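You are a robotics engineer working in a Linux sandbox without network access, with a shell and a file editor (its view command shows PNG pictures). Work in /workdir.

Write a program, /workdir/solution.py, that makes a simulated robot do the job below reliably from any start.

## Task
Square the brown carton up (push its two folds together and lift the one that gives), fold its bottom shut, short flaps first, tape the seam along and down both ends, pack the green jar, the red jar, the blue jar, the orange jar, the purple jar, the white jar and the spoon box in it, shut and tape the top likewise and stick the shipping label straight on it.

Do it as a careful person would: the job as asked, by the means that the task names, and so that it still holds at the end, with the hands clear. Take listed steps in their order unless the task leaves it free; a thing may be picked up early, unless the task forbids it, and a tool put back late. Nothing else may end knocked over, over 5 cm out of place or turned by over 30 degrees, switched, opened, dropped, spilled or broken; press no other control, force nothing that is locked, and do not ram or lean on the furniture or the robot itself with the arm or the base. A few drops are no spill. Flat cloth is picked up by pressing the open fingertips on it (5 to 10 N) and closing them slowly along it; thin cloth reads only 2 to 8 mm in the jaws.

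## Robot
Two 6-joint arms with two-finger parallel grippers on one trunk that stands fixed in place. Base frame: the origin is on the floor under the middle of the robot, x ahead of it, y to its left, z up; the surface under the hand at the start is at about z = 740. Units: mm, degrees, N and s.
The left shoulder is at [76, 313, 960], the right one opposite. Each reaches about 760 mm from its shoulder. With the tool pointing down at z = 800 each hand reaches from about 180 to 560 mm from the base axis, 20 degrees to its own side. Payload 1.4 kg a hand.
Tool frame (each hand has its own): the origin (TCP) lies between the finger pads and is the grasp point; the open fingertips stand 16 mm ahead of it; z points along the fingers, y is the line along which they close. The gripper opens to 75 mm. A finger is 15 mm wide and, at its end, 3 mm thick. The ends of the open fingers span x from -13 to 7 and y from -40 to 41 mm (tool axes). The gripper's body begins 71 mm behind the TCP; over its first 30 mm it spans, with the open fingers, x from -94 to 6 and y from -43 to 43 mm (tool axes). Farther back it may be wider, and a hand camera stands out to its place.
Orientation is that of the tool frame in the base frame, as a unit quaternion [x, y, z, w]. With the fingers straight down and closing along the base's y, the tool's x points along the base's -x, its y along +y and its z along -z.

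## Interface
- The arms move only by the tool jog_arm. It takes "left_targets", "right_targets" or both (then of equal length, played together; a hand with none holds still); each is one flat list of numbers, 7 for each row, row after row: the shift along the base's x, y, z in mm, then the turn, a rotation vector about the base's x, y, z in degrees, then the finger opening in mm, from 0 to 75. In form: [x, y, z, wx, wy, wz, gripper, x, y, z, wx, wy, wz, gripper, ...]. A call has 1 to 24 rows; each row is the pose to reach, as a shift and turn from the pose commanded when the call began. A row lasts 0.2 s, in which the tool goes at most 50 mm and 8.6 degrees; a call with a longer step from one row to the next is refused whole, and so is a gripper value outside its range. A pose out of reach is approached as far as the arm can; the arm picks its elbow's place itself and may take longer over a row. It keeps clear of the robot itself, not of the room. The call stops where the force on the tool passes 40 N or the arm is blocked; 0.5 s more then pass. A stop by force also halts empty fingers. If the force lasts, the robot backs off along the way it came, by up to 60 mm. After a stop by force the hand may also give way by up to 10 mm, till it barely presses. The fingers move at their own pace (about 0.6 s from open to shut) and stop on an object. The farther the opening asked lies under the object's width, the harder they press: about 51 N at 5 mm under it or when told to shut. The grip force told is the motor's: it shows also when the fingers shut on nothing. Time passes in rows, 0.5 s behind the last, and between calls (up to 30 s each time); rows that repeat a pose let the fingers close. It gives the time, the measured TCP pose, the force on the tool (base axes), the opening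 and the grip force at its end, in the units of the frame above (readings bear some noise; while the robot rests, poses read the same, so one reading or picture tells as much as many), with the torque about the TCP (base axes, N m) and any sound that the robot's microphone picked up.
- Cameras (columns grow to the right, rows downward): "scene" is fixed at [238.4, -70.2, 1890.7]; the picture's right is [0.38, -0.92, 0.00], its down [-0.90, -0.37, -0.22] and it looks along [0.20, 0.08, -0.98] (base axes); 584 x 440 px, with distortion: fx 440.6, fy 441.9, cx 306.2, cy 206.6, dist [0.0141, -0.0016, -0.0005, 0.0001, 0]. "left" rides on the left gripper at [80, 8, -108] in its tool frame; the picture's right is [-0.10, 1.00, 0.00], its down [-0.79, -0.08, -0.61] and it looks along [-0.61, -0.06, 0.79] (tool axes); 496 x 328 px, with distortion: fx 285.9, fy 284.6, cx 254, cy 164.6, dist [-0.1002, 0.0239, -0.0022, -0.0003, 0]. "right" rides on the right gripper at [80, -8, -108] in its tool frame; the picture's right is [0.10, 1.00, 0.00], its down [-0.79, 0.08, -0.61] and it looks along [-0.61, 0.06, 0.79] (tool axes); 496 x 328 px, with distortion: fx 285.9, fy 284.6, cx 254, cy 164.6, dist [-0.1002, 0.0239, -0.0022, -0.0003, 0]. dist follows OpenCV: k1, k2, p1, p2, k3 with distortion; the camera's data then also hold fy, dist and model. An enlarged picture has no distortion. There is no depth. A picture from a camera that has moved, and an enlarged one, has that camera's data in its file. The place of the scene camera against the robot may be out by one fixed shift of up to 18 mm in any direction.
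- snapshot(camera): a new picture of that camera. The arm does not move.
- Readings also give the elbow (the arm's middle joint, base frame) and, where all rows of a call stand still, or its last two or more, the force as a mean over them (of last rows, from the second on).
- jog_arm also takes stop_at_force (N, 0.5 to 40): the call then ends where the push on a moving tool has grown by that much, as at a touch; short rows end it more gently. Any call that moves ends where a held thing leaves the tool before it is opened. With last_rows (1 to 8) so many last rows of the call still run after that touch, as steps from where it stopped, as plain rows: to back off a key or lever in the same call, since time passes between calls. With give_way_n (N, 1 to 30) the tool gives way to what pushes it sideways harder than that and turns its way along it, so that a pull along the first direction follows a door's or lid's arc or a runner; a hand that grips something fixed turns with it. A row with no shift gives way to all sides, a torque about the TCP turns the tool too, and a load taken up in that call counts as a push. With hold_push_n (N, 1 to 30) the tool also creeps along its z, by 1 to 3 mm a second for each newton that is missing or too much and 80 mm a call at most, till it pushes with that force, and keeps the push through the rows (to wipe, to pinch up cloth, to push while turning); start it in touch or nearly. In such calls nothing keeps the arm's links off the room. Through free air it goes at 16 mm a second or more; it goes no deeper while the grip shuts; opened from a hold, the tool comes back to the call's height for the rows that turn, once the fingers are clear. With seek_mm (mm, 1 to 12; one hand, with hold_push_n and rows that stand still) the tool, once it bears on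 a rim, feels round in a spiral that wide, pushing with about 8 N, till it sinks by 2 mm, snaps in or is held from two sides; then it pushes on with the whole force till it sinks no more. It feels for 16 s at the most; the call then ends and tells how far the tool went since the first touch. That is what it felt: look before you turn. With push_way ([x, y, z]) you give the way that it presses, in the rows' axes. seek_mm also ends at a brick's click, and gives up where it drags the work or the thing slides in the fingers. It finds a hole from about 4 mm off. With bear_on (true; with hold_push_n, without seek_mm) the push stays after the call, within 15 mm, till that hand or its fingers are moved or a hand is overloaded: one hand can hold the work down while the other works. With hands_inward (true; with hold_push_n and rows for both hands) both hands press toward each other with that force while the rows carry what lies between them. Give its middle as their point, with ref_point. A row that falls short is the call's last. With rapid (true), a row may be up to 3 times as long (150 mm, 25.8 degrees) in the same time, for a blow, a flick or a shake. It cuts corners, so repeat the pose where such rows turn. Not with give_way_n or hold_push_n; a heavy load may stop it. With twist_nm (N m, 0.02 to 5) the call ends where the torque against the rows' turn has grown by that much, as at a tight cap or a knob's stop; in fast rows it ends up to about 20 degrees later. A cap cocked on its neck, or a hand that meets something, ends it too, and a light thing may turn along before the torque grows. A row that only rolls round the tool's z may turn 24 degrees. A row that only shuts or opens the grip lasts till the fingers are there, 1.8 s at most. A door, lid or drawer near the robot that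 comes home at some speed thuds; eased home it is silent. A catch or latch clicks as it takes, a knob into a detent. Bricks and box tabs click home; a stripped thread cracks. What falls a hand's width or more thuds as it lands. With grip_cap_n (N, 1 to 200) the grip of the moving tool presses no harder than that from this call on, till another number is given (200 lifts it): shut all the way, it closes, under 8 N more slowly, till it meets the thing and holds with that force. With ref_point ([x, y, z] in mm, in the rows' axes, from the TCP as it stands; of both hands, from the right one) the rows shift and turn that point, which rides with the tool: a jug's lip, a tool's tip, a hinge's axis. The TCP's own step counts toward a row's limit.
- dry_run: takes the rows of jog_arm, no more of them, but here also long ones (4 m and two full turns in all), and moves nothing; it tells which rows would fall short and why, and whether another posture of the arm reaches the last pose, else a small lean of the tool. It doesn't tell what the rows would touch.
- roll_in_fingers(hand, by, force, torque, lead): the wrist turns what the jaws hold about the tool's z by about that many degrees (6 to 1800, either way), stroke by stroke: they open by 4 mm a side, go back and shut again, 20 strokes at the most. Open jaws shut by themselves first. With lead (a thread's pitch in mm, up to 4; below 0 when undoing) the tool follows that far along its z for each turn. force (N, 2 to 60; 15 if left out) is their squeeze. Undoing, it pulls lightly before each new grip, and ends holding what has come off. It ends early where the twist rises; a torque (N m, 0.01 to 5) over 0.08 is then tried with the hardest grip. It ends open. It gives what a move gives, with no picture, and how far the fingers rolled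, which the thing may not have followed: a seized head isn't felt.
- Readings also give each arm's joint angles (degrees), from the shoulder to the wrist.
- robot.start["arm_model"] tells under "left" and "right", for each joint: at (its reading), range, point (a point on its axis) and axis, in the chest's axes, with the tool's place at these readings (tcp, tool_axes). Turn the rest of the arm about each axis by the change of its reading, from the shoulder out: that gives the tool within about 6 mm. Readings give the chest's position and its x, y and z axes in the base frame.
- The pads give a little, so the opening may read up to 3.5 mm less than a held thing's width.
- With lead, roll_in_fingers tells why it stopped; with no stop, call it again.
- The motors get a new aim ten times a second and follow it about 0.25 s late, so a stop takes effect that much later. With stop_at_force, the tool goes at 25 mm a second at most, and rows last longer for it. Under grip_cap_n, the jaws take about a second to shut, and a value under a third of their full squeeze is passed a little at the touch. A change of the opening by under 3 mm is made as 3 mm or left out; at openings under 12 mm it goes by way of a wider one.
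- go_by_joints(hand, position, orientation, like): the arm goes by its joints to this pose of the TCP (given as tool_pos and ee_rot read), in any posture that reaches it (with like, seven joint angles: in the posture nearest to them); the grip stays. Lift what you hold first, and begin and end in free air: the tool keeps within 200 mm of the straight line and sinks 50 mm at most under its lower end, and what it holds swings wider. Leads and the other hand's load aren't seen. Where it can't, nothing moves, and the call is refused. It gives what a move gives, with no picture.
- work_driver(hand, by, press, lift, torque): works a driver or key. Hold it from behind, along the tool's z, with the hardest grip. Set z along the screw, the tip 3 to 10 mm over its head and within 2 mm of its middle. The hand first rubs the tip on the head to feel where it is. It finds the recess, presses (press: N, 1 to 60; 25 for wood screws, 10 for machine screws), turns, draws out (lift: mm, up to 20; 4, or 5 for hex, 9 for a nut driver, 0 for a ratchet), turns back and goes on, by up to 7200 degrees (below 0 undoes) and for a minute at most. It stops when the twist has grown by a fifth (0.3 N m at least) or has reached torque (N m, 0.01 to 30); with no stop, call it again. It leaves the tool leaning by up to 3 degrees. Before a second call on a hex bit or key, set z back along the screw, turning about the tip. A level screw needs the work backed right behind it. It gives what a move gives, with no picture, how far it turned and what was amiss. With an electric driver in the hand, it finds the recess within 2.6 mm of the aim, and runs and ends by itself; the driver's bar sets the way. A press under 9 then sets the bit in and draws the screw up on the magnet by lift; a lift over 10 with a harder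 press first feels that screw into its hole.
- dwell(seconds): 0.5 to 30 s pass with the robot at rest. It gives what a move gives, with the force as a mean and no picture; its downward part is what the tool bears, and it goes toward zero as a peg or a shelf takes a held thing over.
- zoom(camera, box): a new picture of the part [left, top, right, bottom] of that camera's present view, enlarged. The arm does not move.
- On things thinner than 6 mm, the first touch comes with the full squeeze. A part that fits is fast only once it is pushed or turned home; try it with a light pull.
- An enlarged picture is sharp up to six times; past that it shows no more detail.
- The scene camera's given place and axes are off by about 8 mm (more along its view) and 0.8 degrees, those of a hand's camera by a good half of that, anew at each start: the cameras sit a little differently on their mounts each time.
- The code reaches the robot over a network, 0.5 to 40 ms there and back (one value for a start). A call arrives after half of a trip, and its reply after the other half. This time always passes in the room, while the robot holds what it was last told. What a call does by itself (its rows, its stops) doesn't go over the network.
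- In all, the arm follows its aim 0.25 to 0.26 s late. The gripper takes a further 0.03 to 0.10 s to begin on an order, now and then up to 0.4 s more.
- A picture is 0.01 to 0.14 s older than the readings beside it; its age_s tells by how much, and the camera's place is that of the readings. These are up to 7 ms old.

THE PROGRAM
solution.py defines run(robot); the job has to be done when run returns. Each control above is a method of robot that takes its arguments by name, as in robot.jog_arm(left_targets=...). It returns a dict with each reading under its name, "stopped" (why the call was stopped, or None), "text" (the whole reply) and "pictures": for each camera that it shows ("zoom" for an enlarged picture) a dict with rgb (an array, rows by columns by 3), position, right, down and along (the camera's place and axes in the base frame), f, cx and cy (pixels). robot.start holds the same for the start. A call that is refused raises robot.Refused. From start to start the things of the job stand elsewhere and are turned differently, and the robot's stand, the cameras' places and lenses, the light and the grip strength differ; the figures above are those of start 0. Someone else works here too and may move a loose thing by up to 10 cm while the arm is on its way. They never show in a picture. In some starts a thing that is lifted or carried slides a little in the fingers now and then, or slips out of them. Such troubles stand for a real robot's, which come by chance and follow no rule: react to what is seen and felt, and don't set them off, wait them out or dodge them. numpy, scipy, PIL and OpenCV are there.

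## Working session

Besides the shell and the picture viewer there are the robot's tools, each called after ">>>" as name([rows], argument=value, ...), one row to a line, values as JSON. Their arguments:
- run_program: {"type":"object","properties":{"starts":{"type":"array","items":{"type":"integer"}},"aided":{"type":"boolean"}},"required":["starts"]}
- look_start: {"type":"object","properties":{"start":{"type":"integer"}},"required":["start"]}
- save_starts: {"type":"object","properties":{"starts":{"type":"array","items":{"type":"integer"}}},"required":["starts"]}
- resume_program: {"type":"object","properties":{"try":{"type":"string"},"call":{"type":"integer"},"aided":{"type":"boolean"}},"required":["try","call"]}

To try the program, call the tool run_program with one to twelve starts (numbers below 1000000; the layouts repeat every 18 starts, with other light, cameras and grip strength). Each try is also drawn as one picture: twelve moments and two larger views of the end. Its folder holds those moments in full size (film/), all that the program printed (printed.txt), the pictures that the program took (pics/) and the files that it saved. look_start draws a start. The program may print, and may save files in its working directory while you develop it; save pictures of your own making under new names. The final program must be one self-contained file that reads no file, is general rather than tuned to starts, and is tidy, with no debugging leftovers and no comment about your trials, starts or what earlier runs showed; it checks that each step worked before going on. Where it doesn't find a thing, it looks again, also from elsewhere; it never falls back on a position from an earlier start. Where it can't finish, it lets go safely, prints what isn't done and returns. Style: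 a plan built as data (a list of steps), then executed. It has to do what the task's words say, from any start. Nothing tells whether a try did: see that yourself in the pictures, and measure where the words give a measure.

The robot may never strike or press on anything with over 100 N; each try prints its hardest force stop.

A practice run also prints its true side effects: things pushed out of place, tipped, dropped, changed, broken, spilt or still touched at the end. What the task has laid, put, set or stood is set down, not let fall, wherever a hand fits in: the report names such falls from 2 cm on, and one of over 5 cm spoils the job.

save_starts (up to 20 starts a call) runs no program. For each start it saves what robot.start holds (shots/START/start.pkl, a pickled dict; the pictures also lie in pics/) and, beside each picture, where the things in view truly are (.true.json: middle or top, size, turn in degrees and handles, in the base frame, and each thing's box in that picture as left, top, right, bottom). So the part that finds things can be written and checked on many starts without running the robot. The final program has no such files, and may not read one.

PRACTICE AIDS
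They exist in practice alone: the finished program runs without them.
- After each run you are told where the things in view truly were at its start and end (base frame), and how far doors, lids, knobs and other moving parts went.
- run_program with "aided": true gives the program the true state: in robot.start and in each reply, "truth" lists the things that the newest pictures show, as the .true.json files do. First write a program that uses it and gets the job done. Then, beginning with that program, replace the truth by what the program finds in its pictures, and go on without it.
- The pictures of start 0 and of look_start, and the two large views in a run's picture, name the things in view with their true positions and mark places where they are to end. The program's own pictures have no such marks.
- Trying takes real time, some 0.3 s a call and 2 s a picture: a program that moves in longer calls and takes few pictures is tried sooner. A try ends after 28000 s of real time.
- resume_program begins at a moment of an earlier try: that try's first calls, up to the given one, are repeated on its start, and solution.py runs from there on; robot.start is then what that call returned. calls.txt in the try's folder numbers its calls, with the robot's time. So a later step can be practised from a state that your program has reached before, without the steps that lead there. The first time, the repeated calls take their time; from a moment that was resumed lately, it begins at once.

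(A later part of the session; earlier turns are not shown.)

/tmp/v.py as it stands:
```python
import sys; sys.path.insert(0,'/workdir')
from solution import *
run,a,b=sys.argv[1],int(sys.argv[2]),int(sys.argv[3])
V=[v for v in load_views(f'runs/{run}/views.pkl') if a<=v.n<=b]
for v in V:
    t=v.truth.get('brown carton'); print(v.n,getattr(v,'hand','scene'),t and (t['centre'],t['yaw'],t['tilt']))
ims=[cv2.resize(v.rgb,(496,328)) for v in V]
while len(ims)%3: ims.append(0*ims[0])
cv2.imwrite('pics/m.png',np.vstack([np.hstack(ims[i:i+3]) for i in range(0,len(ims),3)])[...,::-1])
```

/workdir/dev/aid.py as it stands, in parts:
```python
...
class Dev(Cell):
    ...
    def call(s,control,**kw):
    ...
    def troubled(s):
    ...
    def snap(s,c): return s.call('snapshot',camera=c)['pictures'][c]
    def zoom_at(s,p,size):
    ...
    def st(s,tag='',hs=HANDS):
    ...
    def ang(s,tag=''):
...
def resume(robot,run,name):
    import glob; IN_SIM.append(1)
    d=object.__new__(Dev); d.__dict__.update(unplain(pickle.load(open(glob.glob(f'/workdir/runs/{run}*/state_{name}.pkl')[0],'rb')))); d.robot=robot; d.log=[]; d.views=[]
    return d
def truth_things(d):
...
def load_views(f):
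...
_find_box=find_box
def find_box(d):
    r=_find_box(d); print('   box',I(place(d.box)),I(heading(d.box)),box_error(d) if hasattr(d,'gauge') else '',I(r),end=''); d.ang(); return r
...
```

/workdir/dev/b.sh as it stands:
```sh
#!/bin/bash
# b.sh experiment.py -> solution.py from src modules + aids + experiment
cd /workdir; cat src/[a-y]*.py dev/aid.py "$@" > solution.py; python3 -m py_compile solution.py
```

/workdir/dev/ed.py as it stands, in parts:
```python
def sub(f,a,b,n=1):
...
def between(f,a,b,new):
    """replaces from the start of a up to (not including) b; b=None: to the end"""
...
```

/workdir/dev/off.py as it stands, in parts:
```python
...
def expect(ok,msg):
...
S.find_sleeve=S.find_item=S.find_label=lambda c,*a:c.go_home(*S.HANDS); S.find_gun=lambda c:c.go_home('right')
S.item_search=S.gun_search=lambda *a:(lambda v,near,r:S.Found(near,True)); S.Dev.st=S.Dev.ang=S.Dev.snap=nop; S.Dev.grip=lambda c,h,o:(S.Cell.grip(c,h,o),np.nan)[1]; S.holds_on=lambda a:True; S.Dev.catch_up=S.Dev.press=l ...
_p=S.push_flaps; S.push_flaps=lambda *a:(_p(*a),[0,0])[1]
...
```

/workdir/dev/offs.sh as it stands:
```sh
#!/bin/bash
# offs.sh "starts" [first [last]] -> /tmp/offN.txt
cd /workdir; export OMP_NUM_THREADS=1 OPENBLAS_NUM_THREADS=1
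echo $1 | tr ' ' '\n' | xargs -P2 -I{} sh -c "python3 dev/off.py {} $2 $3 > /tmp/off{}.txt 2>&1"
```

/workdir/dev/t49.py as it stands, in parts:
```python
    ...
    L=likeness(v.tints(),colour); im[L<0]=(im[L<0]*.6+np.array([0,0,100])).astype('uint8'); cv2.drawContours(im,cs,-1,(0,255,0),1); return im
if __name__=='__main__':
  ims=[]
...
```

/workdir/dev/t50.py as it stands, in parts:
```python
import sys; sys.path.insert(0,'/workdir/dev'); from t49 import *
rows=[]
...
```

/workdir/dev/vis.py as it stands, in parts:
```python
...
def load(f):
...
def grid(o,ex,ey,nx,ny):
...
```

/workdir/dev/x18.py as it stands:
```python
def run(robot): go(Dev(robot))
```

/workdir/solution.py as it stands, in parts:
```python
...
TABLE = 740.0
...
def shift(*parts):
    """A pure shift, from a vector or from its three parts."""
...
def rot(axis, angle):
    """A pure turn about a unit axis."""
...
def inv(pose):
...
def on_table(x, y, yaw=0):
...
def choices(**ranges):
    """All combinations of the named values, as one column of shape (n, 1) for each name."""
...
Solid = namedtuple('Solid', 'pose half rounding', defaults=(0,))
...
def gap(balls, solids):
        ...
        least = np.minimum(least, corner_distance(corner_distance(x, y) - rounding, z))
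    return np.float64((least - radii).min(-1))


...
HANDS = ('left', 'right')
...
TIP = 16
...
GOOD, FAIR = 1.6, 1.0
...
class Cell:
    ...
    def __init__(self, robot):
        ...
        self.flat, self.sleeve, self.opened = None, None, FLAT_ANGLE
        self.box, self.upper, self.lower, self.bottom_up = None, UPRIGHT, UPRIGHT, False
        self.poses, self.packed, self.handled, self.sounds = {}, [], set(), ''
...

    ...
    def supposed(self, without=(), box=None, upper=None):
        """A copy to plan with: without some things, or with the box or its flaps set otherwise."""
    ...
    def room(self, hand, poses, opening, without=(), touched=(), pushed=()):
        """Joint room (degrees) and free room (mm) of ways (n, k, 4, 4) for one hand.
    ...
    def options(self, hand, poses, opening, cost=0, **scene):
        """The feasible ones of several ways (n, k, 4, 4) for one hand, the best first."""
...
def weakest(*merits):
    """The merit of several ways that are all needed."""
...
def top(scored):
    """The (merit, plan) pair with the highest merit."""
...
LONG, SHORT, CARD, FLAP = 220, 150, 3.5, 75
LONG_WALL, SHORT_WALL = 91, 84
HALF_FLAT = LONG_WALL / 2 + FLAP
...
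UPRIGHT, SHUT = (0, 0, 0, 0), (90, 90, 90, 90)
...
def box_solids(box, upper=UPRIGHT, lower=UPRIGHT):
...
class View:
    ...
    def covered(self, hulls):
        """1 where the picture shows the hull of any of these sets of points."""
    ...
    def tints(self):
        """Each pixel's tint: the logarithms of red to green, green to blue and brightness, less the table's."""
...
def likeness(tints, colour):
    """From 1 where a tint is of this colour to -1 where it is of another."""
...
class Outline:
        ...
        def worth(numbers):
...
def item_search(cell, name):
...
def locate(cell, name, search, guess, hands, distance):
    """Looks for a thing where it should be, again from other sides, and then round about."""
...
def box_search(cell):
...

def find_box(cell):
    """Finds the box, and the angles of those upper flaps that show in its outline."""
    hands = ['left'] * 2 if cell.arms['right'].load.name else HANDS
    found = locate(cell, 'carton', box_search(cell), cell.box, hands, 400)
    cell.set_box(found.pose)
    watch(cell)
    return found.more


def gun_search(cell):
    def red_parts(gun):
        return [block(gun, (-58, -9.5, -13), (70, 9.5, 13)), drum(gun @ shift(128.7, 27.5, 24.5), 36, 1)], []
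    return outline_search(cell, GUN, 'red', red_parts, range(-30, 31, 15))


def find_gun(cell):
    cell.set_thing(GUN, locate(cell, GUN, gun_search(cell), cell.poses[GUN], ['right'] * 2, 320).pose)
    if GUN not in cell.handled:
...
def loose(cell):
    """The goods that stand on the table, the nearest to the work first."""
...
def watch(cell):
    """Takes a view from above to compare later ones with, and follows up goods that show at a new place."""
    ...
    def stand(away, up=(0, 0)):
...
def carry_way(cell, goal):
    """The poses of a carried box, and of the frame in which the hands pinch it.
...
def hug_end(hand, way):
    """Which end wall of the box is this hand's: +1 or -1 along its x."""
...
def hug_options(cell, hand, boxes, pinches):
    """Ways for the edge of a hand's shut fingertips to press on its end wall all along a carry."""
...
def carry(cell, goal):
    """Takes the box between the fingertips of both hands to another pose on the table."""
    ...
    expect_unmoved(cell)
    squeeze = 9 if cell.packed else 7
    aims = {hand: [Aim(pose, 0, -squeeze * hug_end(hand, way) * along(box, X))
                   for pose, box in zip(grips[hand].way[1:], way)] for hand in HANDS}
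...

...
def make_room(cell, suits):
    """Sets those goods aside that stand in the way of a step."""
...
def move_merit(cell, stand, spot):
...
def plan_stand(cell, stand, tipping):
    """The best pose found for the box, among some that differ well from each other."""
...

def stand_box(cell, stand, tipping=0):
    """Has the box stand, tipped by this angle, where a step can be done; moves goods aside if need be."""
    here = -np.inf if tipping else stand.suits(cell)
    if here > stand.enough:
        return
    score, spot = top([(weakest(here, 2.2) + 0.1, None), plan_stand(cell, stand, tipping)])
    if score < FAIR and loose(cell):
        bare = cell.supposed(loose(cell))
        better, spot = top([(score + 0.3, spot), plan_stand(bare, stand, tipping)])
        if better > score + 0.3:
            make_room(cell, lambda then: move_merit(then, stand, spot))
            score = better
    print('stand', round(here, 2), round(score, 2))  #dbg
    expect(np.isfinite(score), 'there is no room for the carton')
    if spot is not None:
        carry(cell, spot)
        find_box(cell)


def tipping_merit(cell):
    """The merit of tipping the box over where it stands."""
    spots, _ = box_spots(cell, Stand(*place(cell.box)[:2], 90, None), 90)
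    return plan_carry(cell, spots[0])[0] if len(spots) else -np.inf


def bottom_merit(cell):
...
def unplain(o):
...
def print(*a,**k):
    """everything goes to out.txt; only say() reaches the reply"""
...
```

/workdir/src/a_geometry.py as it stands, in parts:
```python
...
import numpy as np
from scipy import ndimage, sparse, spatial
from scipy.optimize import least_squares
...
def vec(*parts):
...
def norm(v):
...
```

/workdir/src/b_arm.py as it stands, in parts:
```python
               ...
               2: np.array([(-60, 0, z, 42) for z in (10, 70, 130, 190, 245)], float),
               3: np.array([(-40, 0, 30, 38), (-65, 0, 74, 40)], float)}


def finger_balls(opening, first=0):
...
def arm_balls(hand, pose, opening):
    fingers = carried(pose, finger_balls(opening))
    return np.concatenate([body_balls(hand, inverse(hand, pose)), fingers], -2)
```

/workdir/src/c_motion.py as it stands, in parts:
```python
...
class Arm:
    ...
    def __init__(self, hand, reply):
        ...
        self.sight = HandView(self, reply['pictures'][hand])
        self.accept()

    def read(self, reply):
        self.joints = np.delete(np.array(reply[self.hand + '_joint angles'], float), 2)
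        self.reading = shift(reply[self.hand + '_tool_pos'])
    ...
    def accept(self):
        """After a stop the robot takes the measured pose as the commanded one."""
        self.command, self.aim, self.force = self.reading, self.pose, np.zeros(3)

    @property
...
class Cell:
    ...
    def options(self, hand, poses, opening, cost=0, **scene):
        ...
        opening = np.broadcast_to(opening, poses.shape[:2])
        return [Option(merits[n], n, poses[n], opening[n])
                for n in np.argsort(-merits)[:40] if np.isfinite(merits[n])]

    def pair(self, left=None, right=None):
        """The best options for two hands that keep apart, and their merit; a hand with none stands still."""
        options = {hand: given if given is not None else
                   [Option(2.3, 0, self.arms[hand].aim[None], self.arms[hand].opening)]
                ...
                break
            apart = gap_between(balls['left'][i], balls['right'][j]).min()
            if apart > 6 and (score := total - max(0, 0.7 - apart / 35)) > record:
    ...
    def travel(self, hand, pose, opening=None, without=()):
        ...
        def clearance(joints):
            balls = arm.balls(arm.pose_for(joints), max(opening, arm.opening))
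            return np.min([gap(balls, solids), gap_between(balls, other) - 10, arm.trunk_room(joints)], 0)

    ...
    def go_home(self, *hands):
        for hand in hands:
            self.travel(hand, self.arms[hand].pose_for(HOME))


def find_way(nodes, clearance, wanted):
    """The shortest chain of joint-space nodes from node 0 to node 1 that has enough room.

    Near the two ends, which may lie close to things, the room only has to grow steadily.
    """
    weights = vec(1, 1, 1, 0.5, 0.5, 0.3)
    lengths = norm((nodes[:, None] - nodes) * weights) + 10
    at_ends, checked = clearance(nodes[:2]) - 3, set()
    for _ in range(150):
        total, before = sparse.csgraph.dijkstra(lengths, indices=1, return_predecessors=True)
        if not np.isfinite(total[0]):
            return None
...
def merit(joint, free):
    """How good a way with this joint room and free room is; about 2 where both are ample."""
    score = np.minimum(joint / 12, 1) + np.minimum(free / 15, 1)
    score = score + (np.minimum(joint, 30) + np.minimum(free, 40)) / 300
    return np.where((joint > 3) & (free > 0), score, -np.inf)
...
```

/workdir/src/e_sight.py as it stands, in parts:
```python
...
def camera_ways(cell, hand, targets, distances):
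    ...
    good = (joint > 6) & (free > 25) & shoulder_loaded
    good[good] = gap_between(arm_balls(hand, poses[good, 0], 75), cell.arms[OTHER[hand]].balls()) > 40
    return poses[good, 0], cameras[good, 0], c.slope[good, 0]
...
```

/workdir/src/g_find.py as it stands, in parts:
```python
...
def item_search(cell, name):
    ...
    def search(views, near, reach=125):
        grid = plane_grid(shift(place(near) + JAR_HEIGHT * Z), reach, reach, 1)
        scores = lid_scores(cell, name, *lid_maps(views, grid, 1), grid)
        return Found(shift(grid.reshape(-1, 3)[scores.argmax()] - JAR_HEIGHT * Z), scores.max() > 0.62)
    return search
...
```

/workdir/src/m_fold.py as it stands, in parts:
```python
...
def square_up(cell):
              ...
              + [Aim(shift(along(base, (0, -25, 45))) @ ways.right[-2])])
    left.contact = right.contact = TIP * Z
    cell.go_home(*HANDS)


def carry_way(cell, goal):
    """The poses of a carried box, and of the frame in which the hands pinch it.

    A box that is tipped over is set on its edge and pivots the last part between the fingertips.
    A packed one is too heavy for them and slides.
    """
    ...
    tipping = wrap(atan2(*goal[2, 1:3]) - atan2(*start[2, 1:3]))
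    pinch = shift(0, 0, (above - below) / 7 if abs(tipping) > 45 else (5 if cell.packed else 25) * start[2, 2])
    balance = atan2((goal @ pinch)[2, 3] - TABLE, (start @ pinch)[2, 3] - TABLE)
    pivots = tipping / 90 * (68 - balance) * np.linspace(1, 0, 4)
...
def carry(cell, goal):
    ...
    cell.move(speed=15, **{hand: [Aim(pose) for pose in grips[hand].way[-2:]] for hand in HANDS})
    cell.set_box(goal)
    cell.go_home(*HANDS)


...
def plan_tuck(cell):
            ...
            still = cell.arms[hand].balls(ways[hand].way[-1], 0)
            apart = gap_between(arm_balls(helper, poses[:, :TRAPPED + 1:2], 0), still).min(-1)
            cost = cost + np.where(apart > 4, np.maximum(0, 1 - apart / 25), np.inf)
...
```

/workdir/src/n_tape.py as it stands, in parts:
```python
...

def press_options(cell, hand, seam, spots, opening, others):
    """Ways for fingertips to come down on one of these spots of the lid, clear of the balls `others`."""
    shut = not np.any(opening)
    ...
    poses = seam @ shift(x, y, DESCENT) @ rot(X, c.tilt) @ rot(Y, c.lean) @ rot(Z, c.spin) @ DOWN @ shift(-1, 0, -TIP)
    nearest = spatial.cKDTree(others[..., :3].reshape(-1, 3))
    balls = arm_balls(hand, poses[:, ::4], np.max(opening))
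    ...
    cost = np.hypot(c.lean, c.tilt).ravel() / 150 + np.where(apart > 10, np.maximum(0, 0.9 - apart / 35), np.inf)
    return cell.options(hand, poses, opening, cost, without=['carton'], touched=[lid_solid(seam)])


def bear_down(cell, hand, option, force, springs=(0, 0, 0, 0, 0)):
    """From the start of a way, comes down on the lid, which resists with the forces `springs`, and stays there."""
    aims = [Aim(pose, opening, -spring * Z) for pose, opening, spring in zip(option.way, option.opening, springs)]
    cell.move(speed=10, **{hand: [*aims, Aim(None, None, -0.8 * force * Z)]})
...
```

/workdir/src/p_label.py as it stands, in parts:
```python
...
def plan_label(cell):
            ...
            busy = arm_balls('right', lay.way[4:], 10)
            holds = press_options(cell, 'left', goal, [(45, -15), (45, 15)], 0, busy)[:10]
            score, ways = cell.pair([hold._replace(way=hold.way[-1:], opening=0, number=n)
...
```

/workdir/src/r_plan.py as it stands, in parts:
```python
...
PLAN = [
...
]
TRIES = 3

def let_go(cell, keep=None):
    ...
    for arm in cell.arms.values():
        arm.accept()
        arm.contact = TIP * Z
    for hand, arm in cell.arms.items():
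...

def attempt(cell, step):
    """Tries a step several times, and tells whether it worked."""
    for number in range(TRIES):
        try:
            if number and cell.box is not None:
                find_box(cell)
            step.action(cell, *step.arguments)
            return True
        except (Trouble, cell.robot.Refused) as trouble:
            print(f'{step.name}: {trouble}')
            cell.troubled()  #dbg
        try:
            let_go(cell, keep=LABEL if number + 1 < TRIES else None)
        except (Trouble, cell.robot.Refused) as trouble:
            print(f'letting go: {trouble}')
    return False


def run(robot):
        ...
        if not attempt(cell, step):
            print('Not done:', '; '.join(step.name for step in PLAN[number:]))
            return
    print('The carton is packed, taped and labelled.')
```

View /workdir/pics/m.png

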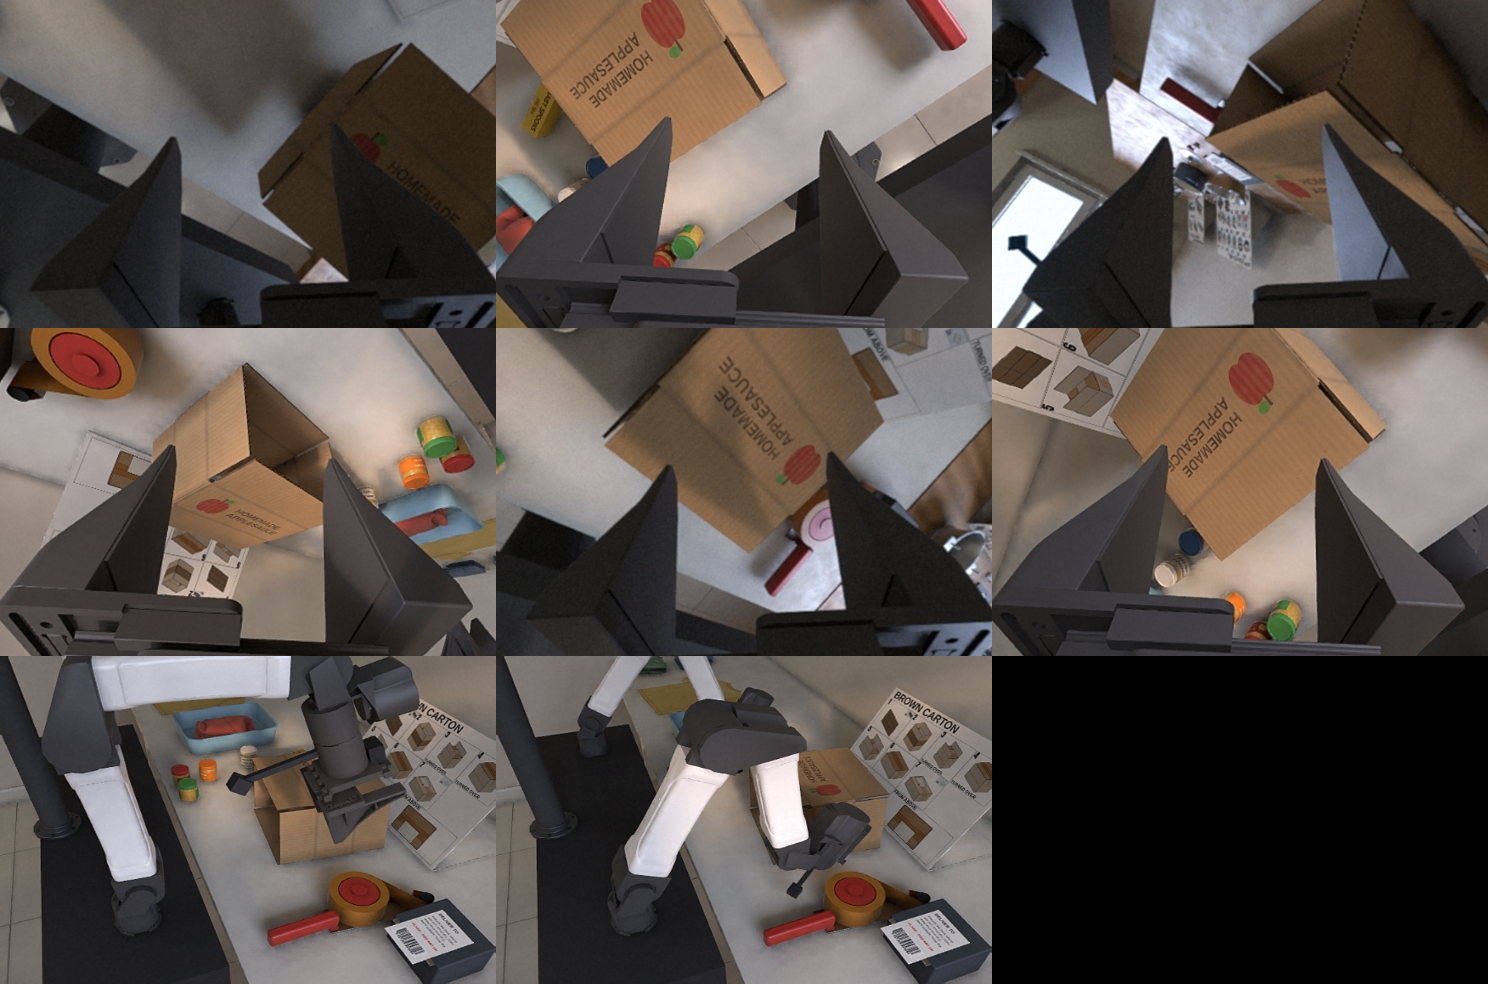

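```bash
cd /workdir; sed -n '246,256p' runs/060_start6/calls.txt; ls runs/060_start6/film; grep -n "^\[2[45]" runs/060_start6/out.txt | cut -c1-150; cat runs/060_start6/printed.txt | cut -c1-300
```

```text
246 356.9 s jog_arm
247 358.0 s dwell
248 362.5 s dwell
249 366.3 s jog_arm
250 369.1 s jog_arm
251 370.6 s jog_arm
252 375.0 s jog_arm
253 376.1 s dwell
254 376.1 s snapshot
255 380.5 s jog_arm
256 385.3 s jog_arm
00_0s.png
01_54s.png
02_110s.png
03_184s.png
04_292s.png
05_420s.png
06_477s.png
07_522s.png
08_565s.png
09_598s.png
10_678s.png
11_724s.png
21:[242] held |L p[311 -15 745] e[2 -1 2] F[-0.5 -2.2  0.8] w0 |R p[329 -192 884] e[-3 11 2] F[ 0.1 -1.  -5.8] w34
23:[248] over |L p[309 87 872] e[-0 1 -1] F[ 0.1 -2.1 -1.5] w0 |R p[328 -139 845] e[-5 1 0] F[ 1.1  0.2 -6.3] w34
CRASH 6  File "solution.py", line 445, in points
    return np.vstack([corners(solid) for solid in self.things[name]])
                                                  ~~~~~~~~~~~^^^^^^
KeyError: 'tape gun'
```

```bash
cd /workdir; dev/b.sh dev/x18.py; cat > /tmp/h.py <<'E'
import sys,pickle; sys.path.insert(0,'/workdir')
import solution as S
from solution import *
d=object.__new__(Dev); d.__dict__.update(unplain(pickle.load(open('runs/060_start1/state_4.pkl','rb'))))
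d=d.supposed(loose(d)+['clutter'])
def hug_open(cell,hand,boxes,pinches,op=56):
    end=hug_end(hand,boxes)
    c=choices(spin=range(0,360,10),lean=(-56,-46,-36,-25,-12,0,12,25))
    grasp=(shift(end*(LONG/2+CARD),0,0)@rot(Y,-90*end)@rot(Z,c.spin)@rot(Y,c.lean)@shift(np.where(c.lean<0,-7,5),0,-TIP))
    off=shift(18*end,0,0)
    poses=np.array([pinches[0]@off,*pinches,pinches[-1]@off])@grasp
    o=cell.options(hand,poses,op,without=['carton'],touched=box_solids(np.array([boxes[0],*boxes,boxes[-1]]),cell.upper,cell.lower))
    j,f=cell.room(hand,poses,op,without=['carton'],touched=box_solids(np.array([boxes[0],*boxes,boxes[-1]]),cell.upper,cell.lower))
    return o,[(round(x.merit,2),int(c.spin[x.number,0]),int(c.lean[x.number,0]),int(j[x.number]),int(f[x.number])) for x in o[:3]]
def lying(x,y,yaw=0): return on_table(x,y,yaw)@shift(0,0,SHORT/2+CARD)@rot(Z,90)@rot(X,90)
for x,y in ((320,0),(380,0),(440,0),(500,0),(400,-70),(460,-70)):
  for gx in (360,420):
    c=d.supposed(box=lying(x,y)); goal=on_table(gx,0,90)@shift(0,0,HALF_FLAT)@rot(X,180)
    boxes,p=carry_way(c,goal)
    print(x,y,gx,'closed',[round(o[0].merit,2) if (o:=hug_options(c,h,boxes,p)) else None for h in HANDS],*[hug_open(c,h,boxes,p)[1][:2] for h in HANDS])
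E
time python3 /tmp/h.py | sed 's/np.float64//g'
```

```text
320 0 360 closed [(1.24), (1.41)] [((2.13), 130, -36, 12, 27), ((2.1), 140, -36, 12, 17)] [((2.1), 50, -36, 14, 17), ((2.04), 40, -36, 11, 17)]
320 0 420 closed [(1.08), (1.32)] [((2.1), 140, -36, 12, 17), ((1.81), 140, -25, 16, 10)] [((1.95), 40, -36, 11, 13), ((1.46), 50, -36, 4, 17)]
380 0 360 closed [(2.17), (2.17)] [((2.16), 140, -36, 22, 26), ((2.16), 320, 25, 16, 30)] [((2.04), 40, -46, 19, 13), ((2.0), 50, -36, 15, 13)]
380 0 420 closed [(2.14), (2.14)] [((2.13), 140, -36, 13, 26), ((2.11), 150, -36, 11, 26)] [((2.0), 40, -46, 11, 13), ((1.97), 40, -36, 16, 13)]
440 0 360 closed [(2.17), (2.18)] [((2.17), 320, 25, 20, 30), ((2.16), 140, -36, 22, 26)] [((1.85), 50, -46, 10, 13), ((1.77), 40, -46, 21, 10)]
440 0 420 closed [(2.14), (2.15)] [((2.16), 150, -36, 22, 26), ((2.15), 330, 25, 14, 30)] [((1.73), 40, -46, 11, 10), ((1.68), 30, -46, 20, 8)]
500 0 360 closed [(2.17), (2.18)] [((2.18), 330, 25, 22, 30), ((2.17), 320, 25, 20, 30)] []
500 0 420 closed [(2.14), (2.15)] [((2.18), 330, 25, 22, 30), ((2.17), 160, -36, 22, 27)] []
400 -70 360 closed [(2.17), (2.16)] [((2.15), 320, 25, 15, 30), ((2.0), 150, -36, 10, 26)] [((0.99), 210, 25, 3, 9), ((0.82), 200, 25, 7, 2)]
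400 -70 420 closed [(2.14), (2.15)] [((2.0), 150, -36, 10, 26), ((1.99), 140, -36, 10, 26)] [((0.99), 210, 25, 3, 9), ((0.82), 200, 25, 7, 2)]
460 -70 360 closed [(2.17), (2.06)] [((2.17), 320, 25, 20, 30), ((2.15), 330, 25, 14, 30)] [((1.76), 220, 25, 8, 15), ((1.7), 230, 25, 7, 16)]
460 -70 420 closed [(2.14), None] [((2.15), 330, 25, 14, 30), ((2.13), 150, -36, 13, 26)] [((1.76), 220, 25, 8, 15), ((1.43), 210, 25, 10, 7)]
real	0m1.676s
user	0m1.667s
sys	0m0.187s
```

```bash
cd /workdir; python3 /tmp/v.py 060_start13 226 256 | tr '\n' ' '
```

```text
226 right ([357.0, 172.0, 742.0], -88.0, 0) 228 scene ([357.0, 172.0, 742.0], -88.0, 0) 231 left ([357.0, 172.0, 742.0], -88.0, 0) 235 left ([357.0, 172.0, 742.0], -88.0, 0) 243 left ([357.0, 172.0, 742.0], -88.0, 0) 247 right ([357.0, 172.0, 742.0], -88.0, 0) 249 scene ([357.0, 172.0, 742.0], -88.0, 0) 252 left ([357.0, 172.0, 742.0], -88.0, 0) 256 left ([357.0, 172.0, 742.0], -88.0, 0) 
```

View /workdir/pics/m.png

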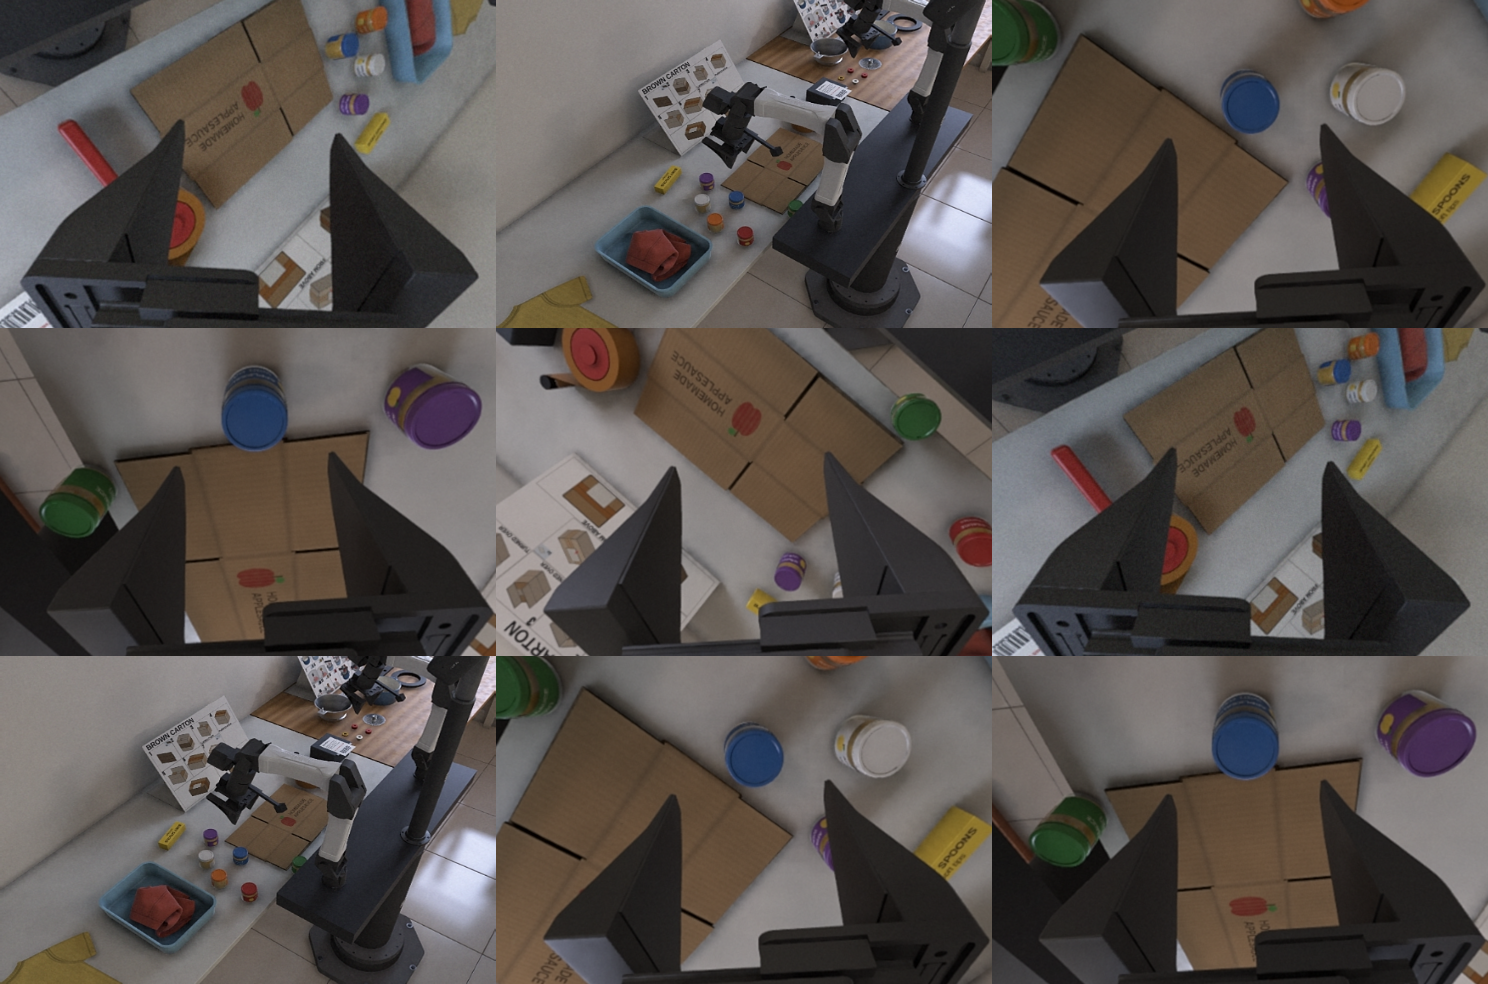

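```bash
cd /workdir; cat dev/ed.py
cat > /tmp/e.py <<'E'
import sys; sys.path.insert(0,'/workdir/dev')
from ed import *
# arm to arm room
sub('b_arm','''    return np.concatenate([body_balls(hand, inverse(hand, pose)), fingers], -2)
''','''    return np.concatenate([body_balls(hand, inverse(hand, pose)), fingers], -2)


def arms_apart(a, b):
    """The room between the balls of two arms; the robot itself keeps a margin round their links."""
    links = sum(map(len, LINK_SHAPES.values()))
    to_links = np.minimum(gap_between(a[..., :links, :], b), gap_between(a, b[..., :links, :]))
    return np.minimum(gap_between(a, b), to_links - LINK_MARGIN)
''')
sub('b_arm','''               3: np.array([(-40, 0, 30, 38), (-65, 0, 74, 40)], float)}
''','''               3: np.array([(-40, 0, 30, 38), (-65, 0, 74, 40)], float)}
LINK_MARGIN = 26
''')
sub('c_motion',"apart = gap_between(balls['left'][i], balls['right'][j]).min()","apart = arms_apart(balls['left'][i], balls['right'][j]).min()")
sub('c_motion',"gap_between(balls, other) - 10, arm","arms_apart(balls, other) - 5, arm")
sub('e_sight',"good[good] = gap_between(arm_balls(hand, poses[good, 0], 75), cell.arms[OTHER[hand]].balls()) > 40","good[good] = arms_apart(arm_balls(hand, poses[good, 0], 75), cell.arms[OTHER[hand]].balls()) > 30")
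sub('m_fold',"apart = gap_between(arm_balls(helper","apart = arms_apart(arm_balls(helper")
between('n_tape',"    nearest = spatial.cKDTree","    return cell.options(hand, poses, opening, cost, without=['carton'], touched=[lid_solid(seam)])",
'''    options = cell.options(hand, poses, opening, np.hypot(c.lean, c.tilt) / 150, without=['carton'],
                           touched=[lid_solid(seam)], count=len(poses))
    kept = []
    for option in options:
        if len(kept) < count or option.merit > kept[count - 1].merit:
            apart = arms_apart(others[:, None], arm_balls(hand, option.way[::4], np.max(opening))).min()
            kept += [option._replace(merit=option.merit - max(0, 0.9 - apart / 35))] * int(apart > 10)
            kept.sort(key=lambda option: -option.merit)
    return kept[:count]
''')
E
grep -n "def between" -A8 dev/ed.py | head -0
```

```text
def sub(f,a,b,n=1):
    f='/workdir/'+f; s=open(f).read(); assert s.count(a)>=1,(f,a); assert n==0 or s.count(a)==n,(f,a,s.count(a)); open(f,'w').write(s.replace(a,b))
def between(f,a,b,new):
    """replaces from the start of a up to (not including) b; b=None: to the end"""
    f='/workdir/'+f; s=open(f).read(); assert s.count(a)==1,(f,a,s.count(a)); i=s.index(a); j=len(s) if b is None else s.index(b,i+1); open(f,'w').write(s[:i]+new+s[j:])
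```

```bash
cd /workdir; rm -rf /tmp/src_1015; cp -r src /tmp/src_1015; cat > dev/ed.py <<'E'
def path(f): return '/workdir/'+(f if '/' in f else f'src/{f}.py')
def sub(f,a,b,n=1):
    f=path(f); s=open(f).read(); assert s.count(a)>=1,(f,a); assert n==0 or s.count(a)==n,(f,a,s.count(a)); open(f,'w').write(s.replace(a,b))
def between(f,a,b,new):
    """replaces from the start of a up to (not including) b; b=None: to the end"""
    f=path(f); s=open(f).read(); assert s.count(a)==1,(f,a,s.count(a)); i=s.index(a); j=len(s) if b is None else s.index(b,i+1); open(f,'w').write(s[:i]+new+s[j:])
E
cat > /tmp/e.py <<'E'
import sys; sys.path.insert(0,'/workdir/dev')
from ed import *
sub('b_arm','''    return np.concatenate([body_balls(hand, inverse(hand, pose)), fingers], -2)
''','''    return np.concatenate([body_balls(hand, inverse(hand, pose)), fingers], -2)


def arms_apart(a, b):
    """The room between the balls of two arms; the robot itself keeps a margin round their links."""
    links = sum(map(len, LINK_SHAPES.values()))
    to_links = np.minimum(gap_between(a[..., :links, :], b), gap_between(a, b[..., :links, :]))
    return np.minimum(gap_between(a, b), to_links - LINK_MARGIN)
''')
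sub('b_arm','''               3: np.array([(-40, 0, 30, 38), (-65, 0, 74, 40)], float)}
''','''               3: np.array([(-40, 0, 30, 38), (-65, 0, 74, 40)], float)}
LINK_MARGIN = 26
''')
sub('c_motion',"apart = gap_between(balls['left'][i], balls['right'][j]).min()","apart = arms_apart(balls['left'][i], balls['right'][j]).min()")
sub('c_motion',"gap_between(balls, other) - 10, arm","arms_apart(balls, other) - 5, arm")
sub('e_sight',"good[good] = gap_between(arm_balls(hand, poses[good, 0], 75), cell.arms[OTHER[hand]].balls()) > 40","good[good] = arms_apart(arm_balls(hand, poses[good, 0], 75), cell.arms[OTHER[hand]].balls()) > 30")
sub('m_fold',"apart = gap_between(arm_balls(helper","apart = arms_apart(arm_balls(helper")
sub('c_motion',"""        return [Option(merits[n], n, poses[n], opening[n])
                for n in np.argsort(-merits)[:40] if np.isfinite(merits[n])]""","""        return [Option(merits[n], n, poses[n], opening[n]) for n in np.argsort(-merits) if np.isfinite(merits[n])]""")
sub('c_motion',"options = {hand: given if given is not None else","options = {hand: given[:40] if given is not None else")
between('n_tape',"    nearest = spatial.cKDTree","\n\ndef bear_down",
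'''    kept = []
    for option in cell.options(hand, poses, opening, np.hypot(c.lean, c.tilt) / 150, without=['carton'],
                               touched=[lid_solid(seam)]):
        if len(kept) >= count and option.merit < kept[count - 1].merit:
            break
        apart = arms_apart(others[::2, None], arm_balls(hand, option.way[::4], np.max(opening))).min()
        if apart > 8:
            kept.append(option._replace(merit=option.merit - max(0, 0.9 - apart / 35)))
            kept.sort(key=lambda option: -option.merit)
    return kept[:count]
''')
sub('n_tape',"def press_options(cell, hand, seam, spots, opening, others):\n    \"\"\"Ways for fingertips to come down on one of these spots of the lid, clear of the balls `others`.\"\"\"",
 "def press_options(cell, hand, seam, spots, opening, others, count=1):\n    \"\"\"The best ways for fingertips to come down on one of these spots of the lid, clear of the other arm's balls.\"\"\"")
sub('p_label',"0, busy)[:10]","0, busy, 10)")
sub('a_geometry',"from scipy import ndimage, sparse, spatial","from scipy import ndimage, sparse")
# steeper merit near the joint limits
sub('c_motion',"""    score = np.minimum(joint / 12, 1) + np.minimum(free / 15, 1)
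""","""    score = np.interp(joint, (3, 6, 12), (-0.5, 0.5, 1)) + np.minimum(free / 15, 1)
""")
# command in step with the robot
sub('c_motion','''        self.accept()

    def read''','''        self.accept()
        self.stopped = False

    def read''')
sub('c_motion','''        self.command, self.aim, self.force = self.reading, self.pose, np.zeros(3)
''','''        self.command, self.aim, self.force, self.stopped = self.reading, self.pose, np.zeros(3), True
''')
sub('c_motion','''            self.travel(hand, self.arms[hand].pose_for(HOME))
''','''            self.travel(hand, self.arms[hand].pose_for(HOME))
            if self.arms[hand].stopped:
                self.renew_command(hand)

    def renew_command(self, hand):
        """Gives the command as a whole pose: rows only tell changes, and a stop leaves it in doubt."""
        arm = self.arms[hand]
        before = place(arm.reading - arm.command), turn_between(arm.command, arm.reading)  #dbg
        self.call('go_by_joints', hand=hand, position=place(arm.command).tolist(),
                  orientation=Rotation.from_matrix(arm.command[:3, :3]).as_quat().tolist(),
                  like=np.insert(arm.joints, 2, 0).tolist())
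        print('renewed', hand, *before, place(arm.reading - arm.command), turn_between(arm.command, arm.reading))  #dbg
        arm.stopped = False
''')
sub('r_plan','''        arm.accept()
        arm.contact = TIP * Z''','''        arm.aim, arm.force, arm.contact = arm.pose, np.zeros(3), TIP * Z''')
between('r_plan','def attempt','def run','''def attempt(cell, step):
    """Tries a step several times, and tells whether it worked."""
    for number in range(TRIES):
        try:
            if number:
                let_go(cell, keep=LABEL)
            if number and cell.box is not None:
                find_box(cell)
            step.action(cell, *step.arguments)
            return True
        except (Trouble, cell.robot.Refused) as trouble:
            print(f'{step.name}: {trouble}')
            cell.troubled()  #dbg
    return False


''')
sub('r_plan',"TRIES = 3","TRIES = 4")
sub('r_plan','''            print('Not done:', '; '.join(step.name for step in PLAN[number:]))
''','''            attempt(cell, Step('let go', let_go))
            print('Not done:', '; '.join(step.name for step in PLAN[number:]))
''')
# item check
sub('g_find','''        grid = plane_grid(shift(place(near) + JAR_HEIGHT * Z), reach, reach, 1)
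        scores = lid_scores(cell, name, *lid_maps(views, grid, 1), grid)
''','''        grid = plane_grid(shift(place(near) + JAR_HEIGHT * Z), reach + 30, reach + 30, 1)
        scores = lid_scores(cell, name, *lid_maps(views, grid, 1), grid) * (norm(grid - grid.mean((0, 1))) < reach + 4)
''')
# gravity helps in tipping
sub('m_fold','''    pinch = shift(0, 0, (above - below) / 7 if abs(tipping) > 45 else (5 if cell.packed else 25) * start[2, 2])
''','''    up = goal[2, :3]
    pinch = shift(up * (vec(0, 5, 5) if cell.packed else vec(0, 45, 27)) + abs(up[1]) * (above - below) / 7 * Z)
''')
sub('m_fold','''    A box that is tipped over is set on its edge and pivots the last part between the fingertips.
    A packed one is too heavy for them and slides.''','''    They pinch it where it will hang the right way up. A box that is tipped over is set on its edge
    and pivots the last part between the fingertips. A packed one is too heavy for them and slides.''')
sub('m_fold','''    cell.set_box(goal)
    cell.go_home(*HANDS)
''','''    cell.set_box(goal)
    cell.go_home(*HANDS)
''')
sub('m_fold','''    left.contact = right.contact = TIP * Z
    cell.go_home(*HANDS)
''','''    left.contact = right.contact = TIP * Z
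    cell.st('released'); cell.zoom_at(place(ways.rest), 400); cell.ang()  #dbg
    cell.go_home(*HANDS)
    cell.snap('scene'); cell.ang()  #dbg
''')
E
python3 /tmp/e.py
```

```text
(no output)
```

```bash
cd /workdir; cat > /tmp/e.py <<'E'
import sys; sys.path.insert(0,'/workdir/dev')
from ed import *
sub('m_fold','''    up = goal[2, :3]
    pinch = shift(up * (vec(0, 5, 5) if cell.packed else vec(0, 45, 27)) + abs(up[1]) * (above - below) / 7 * Z)
''','''    up = goal[2, :3]
    rim = 5 if cell.packed else 27 if (cell.upper if up[2] > 0 else cell.lower)[0] > 20 else 34
    pinch = shift(up * vec(0, 45, rim) + abs(up[1]) * (above - below) / 7 * Z)
''')
sub('m_fold','''    squeeze = 9 if cell.packed else 7
''','''    squeeze, cell.or_else = 9 if cell.packed else 7, [goal]
''')
sub('m_fold','''    cell.set_box(goal)
    cell.go_home(*HANDS)
''','''    cell.set_box(goal)
    cell.or_else = [shift(place(goal - way[0]) * (X + Y)) @ way[0] @ inv(goal) @ cell.box]
    cell.go_home(*HANDS)
''')
sub('c_motion',"self.box, self.upper, self.lower, self.bottom_up = None, UPRIGHT, UPRIGHT, False","self.box, self.or_else, self.upper, self.lower, self.bottom_up = None, [], UPRIGHT, UPRIGHT, False")
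between('g_find','def find_box','def gun_search','''def find_box(cell):
    """Finds the box, and the angles of those upper flaps that show in its outline.

    After a carry it is also looked for in the poses `or_else`, in case it did not follow the hands.
    """
    def search(views, near):
        return max((box_search(cell)(views, shift(place(near - cell.box) * (X + Y)) @ pose)
                    for pose in (cell.box, *cell.or_else)), key=lambda found: found.worth)

    found = locate(cell, 'carton', search, cell.box, HANDS, 400)
    cell.set_box(found.pose)
    cell.or_else = []
    watch(cell)
    return found.more


''')
between('q_steps','def stand_box','def tipping_merit','''def stand_box(cell, stand, tipping=0):
    """Has the box stand, tipped by this angle, where a step can be done; moves goods aside if need be."""
    for enough in (stand.enough, 0.3, 0):
        here = -np.inf if tipping else stand.suits(cell)
        if here > min(enough, stand.enough):
            return
        score, spot = top([(weakest(here, 2.2) + 0.1, None), plan_stand(cell, stand, tipping)])
        if score < FAIR and loose(cell):
            better, spot = top([(score + 0.3, spot), plan_stand(cell.supposed(loose(cell)), stand, tipping)])
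            if better > score + 0.3:
                make_room(cell, lambda then: move_merit(then, stand, spot))
                score = better
        print('stand', round(here, 2), round(score, 2))  #dbg
        expect(np.isfinite(score), 'there is no room for the carton')
        if spot is None:
            return
        carry(cell, spot)
        meant = cell.box
        find_box(cell)
        expect(cell.box[2, :3] @ meant[2, :3] > 0.5, 'the carton did not tip over')
        if tipping:
            return


''')
sub('dev/aid.py',"d.robot=robot; d.log=[]; d.views=[]","d.robot=robot; d.log=[]; d.views=[]; d.__dict__.setdefault('or_else',[]); [a.__dict__.setdefault('stopped',False) for a in d.arms.values()]")
sub('dev/off.py',"d.log=[]\n","d.log=[]; d.or_else=[]\nfor a in d.arms.values(): a.stopped=False\n")
sub('dev/off.py',"S.Dev.st=S.Dev.ang=","S.Dev.zoom_at=S.Dev.st=S.Dev.ang=")
E
python3 /tmp/e.py; dev/b.sh dev/x18.py; cat > /tmp/h.py <<'E'
import sys,pickle; sys.path.insert(0,'/workdir')
from solution import *
for s,k,n0,n1 in ((17,5,294,306),(6,5,286,298),(1,5,284,296),(4,5,280,330)):
    d=object.__new__(Dev); d.__dict__.update(unplain(pickle.load(open(f'runs/060_start{s}/state_{k}.pkl','rb'))))
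    V=[v for v in load_views(f'runs/060_start{s}/views.pkl') if v.n<=d.n and hasattr(v,'hand')][-2:]
    B=V[0].cell['box']; alt=B@rot(X,-90); alt[2,3]=TABLE+78.5; d.things=V[0].cell['things']
    print(s,[(f.worth.round(),f.sure) for f in (box_search(d)(V,p) for p in (B,alt))])
V=load_views('runs/060_start13/views.pkl'); d=object.__new__(Dev); d.__dict__.update(unplain(pickle.load(open(f'runs/060_start13/state_3.pkl','rb'))))
for v in V:
    if v.n in (235,256,277): p=v.cell['poses']['blue jar']; f=item_search(d,'blue jar')([v],p,12); print(f.sure,place(f.pose-p))
E
python3 /tmp/h.py; time dev/offs.sh "1 4"; grep -h "^==\|stand\|FAIL\|done\|CRASH\|Error" /tmp/off1.txt /tmp/off4.txt | cut -c1-90 | sed 's/\[call.*cpu//' | tr '\n' ';' | cut -c1-3000
```

```text
<carton 0.83><carton 0.97>17 [(np.float64(48738.0), np.True_), (np.float64(51606.0), np.True_)]
<carton 0.66><carton 0.55>6 [(np.float64(37133.0), np.True_), (np.float64(34140.0), np.False_)]
<carton 0.73><carton 0.30>1 [(np.float64(7612.0), np.True_), (np.float64(12353.0), np.False_)]
<carton 0.75><carton 0.56>4 [(np.float64(39855.0), np.True_), (np.float64(27172.0), np.False_)]
True [ 0. -1.  0.]
True [ 1. -1.  0.]
True [0. 0. 0.]
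== 3 square the carton up  0 mem 94];== 4 stand it bottom up  1 mem 107];stand -inf 1.53;== 5 fold the bottom shut  33 mem 139];== 6 tape the bottom  37 mem 139];stand -inf 1.67;== 7 turn it right side up  44 mem 139];stand -inf 1.52;stand -inf 1.39;== 8 spread the short top flaps  62 mem 139];== 9 pack the green jar  64 mem 139];== 10 pack the red jar  65 mem 139];== 11 pack the blue jar  66 mem 139];== 12 pack the orange jar  67 mem 139];== 13 pack the purple jar  68 mem 139];== 14 pack the white jar  69 mem 139];== 15 pack the spoon box  70 mem 139];== 16 raise the short top flaps  71 mem 139];== 17 fold the top shut  72 mem 139];stand -inf 1.54;== 18 tape the top  81 mem 139];stand -inf 1.66;== 19 stick the label on  85 mem 139];== 20 put the tape gun back  93 mem 139];done [];== 3 square the carton up  0 mem 94];== 4 stand it bottom up  1 mem 111];stand -inf 1.81;== 5 fold the bottom shut  7 mem 136];== 6 tape the bottom  11 mem 136];stand -inf 1.81;== 7 turn it right side up  16 mem 136];stand -inf 1.39;stand -inf 1.31;== 8 spread the short top flaps  33 mem 136];== 9 pack the green jar  35 mem 136];== 10 pack the red jar  36 mem 136];== 11 pack the blue jar  37 mem 136];== 12 pack the orange jar  38 mem 136];== 13 pack the purple jar  40 mem 136];== 14 pack the white jar  40 mem 136];== 15 pack the spoon box  41 mem 136];== 16 raise the short top flaps  43 mem 136];== 17 fold the top shut  44 mem 136];stand 1.29 1.61;== 18 tape the top  51 mem 141];stand -inf -inf;   at expect:25 < stand_box:2453 < tape_seam:2534 < attempt:2633 [495];FAILED 18 tape the top ['there is no room for the carton'];
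real	1m33.618s
user	2m31.148s
sys	0m1.203s
```

```bash
cd /workdir; cat > /tmp/ov.py <<'E'
import sys,pickle; sys.path.insert(0,'/workdir')
from solution import *
def show(rows):
    cv2.imwrite('pics/m.png',np.vstack([np.hstack([cv2.resize(x,(400,265)) for x in r]) for r in rows])[...,::-1])
def pair(v,solids,colour='card'):
    im=v.rgb.copy(); L=likeness(v.tints(),colour)*v.clear; g=np.uint8(127+127*L)[...,None].repeat(3,2)
    c,_=cv2.findContours(v.covered(map(corners,solids)),cv2.RETR_LIST,cv2.CHAIN_APPROX_NONE); cv2.drawContours(g,c,-1,(255,0,0),1); return [im,g]
if __name__=='__main__':
  rows=[]
  for s,k in ((1,5),(4,5),(16,5),(12,5)):
    d=object.__new__(Dev); d.__dict__.update(unplain(pickle.load(open(f'runs/060_start{s}/state_{k}.pkl','rb'))))
    V=[v for v in load_views(f'runs/060_start{s}/views.pkl') if v.n<=d.n and hasattr(v,'hand')][-2:]
    rows.append(sum([pair(v,box_solids(d.box,d.upper,d.lower)+[Solid(d.box, vec(LONG, SHORT, SHORT_WALL) / 2)]) for v in V],[]))
  show(rows)
E
python3 /tmp/ov.py
```

```text
(no output)
```

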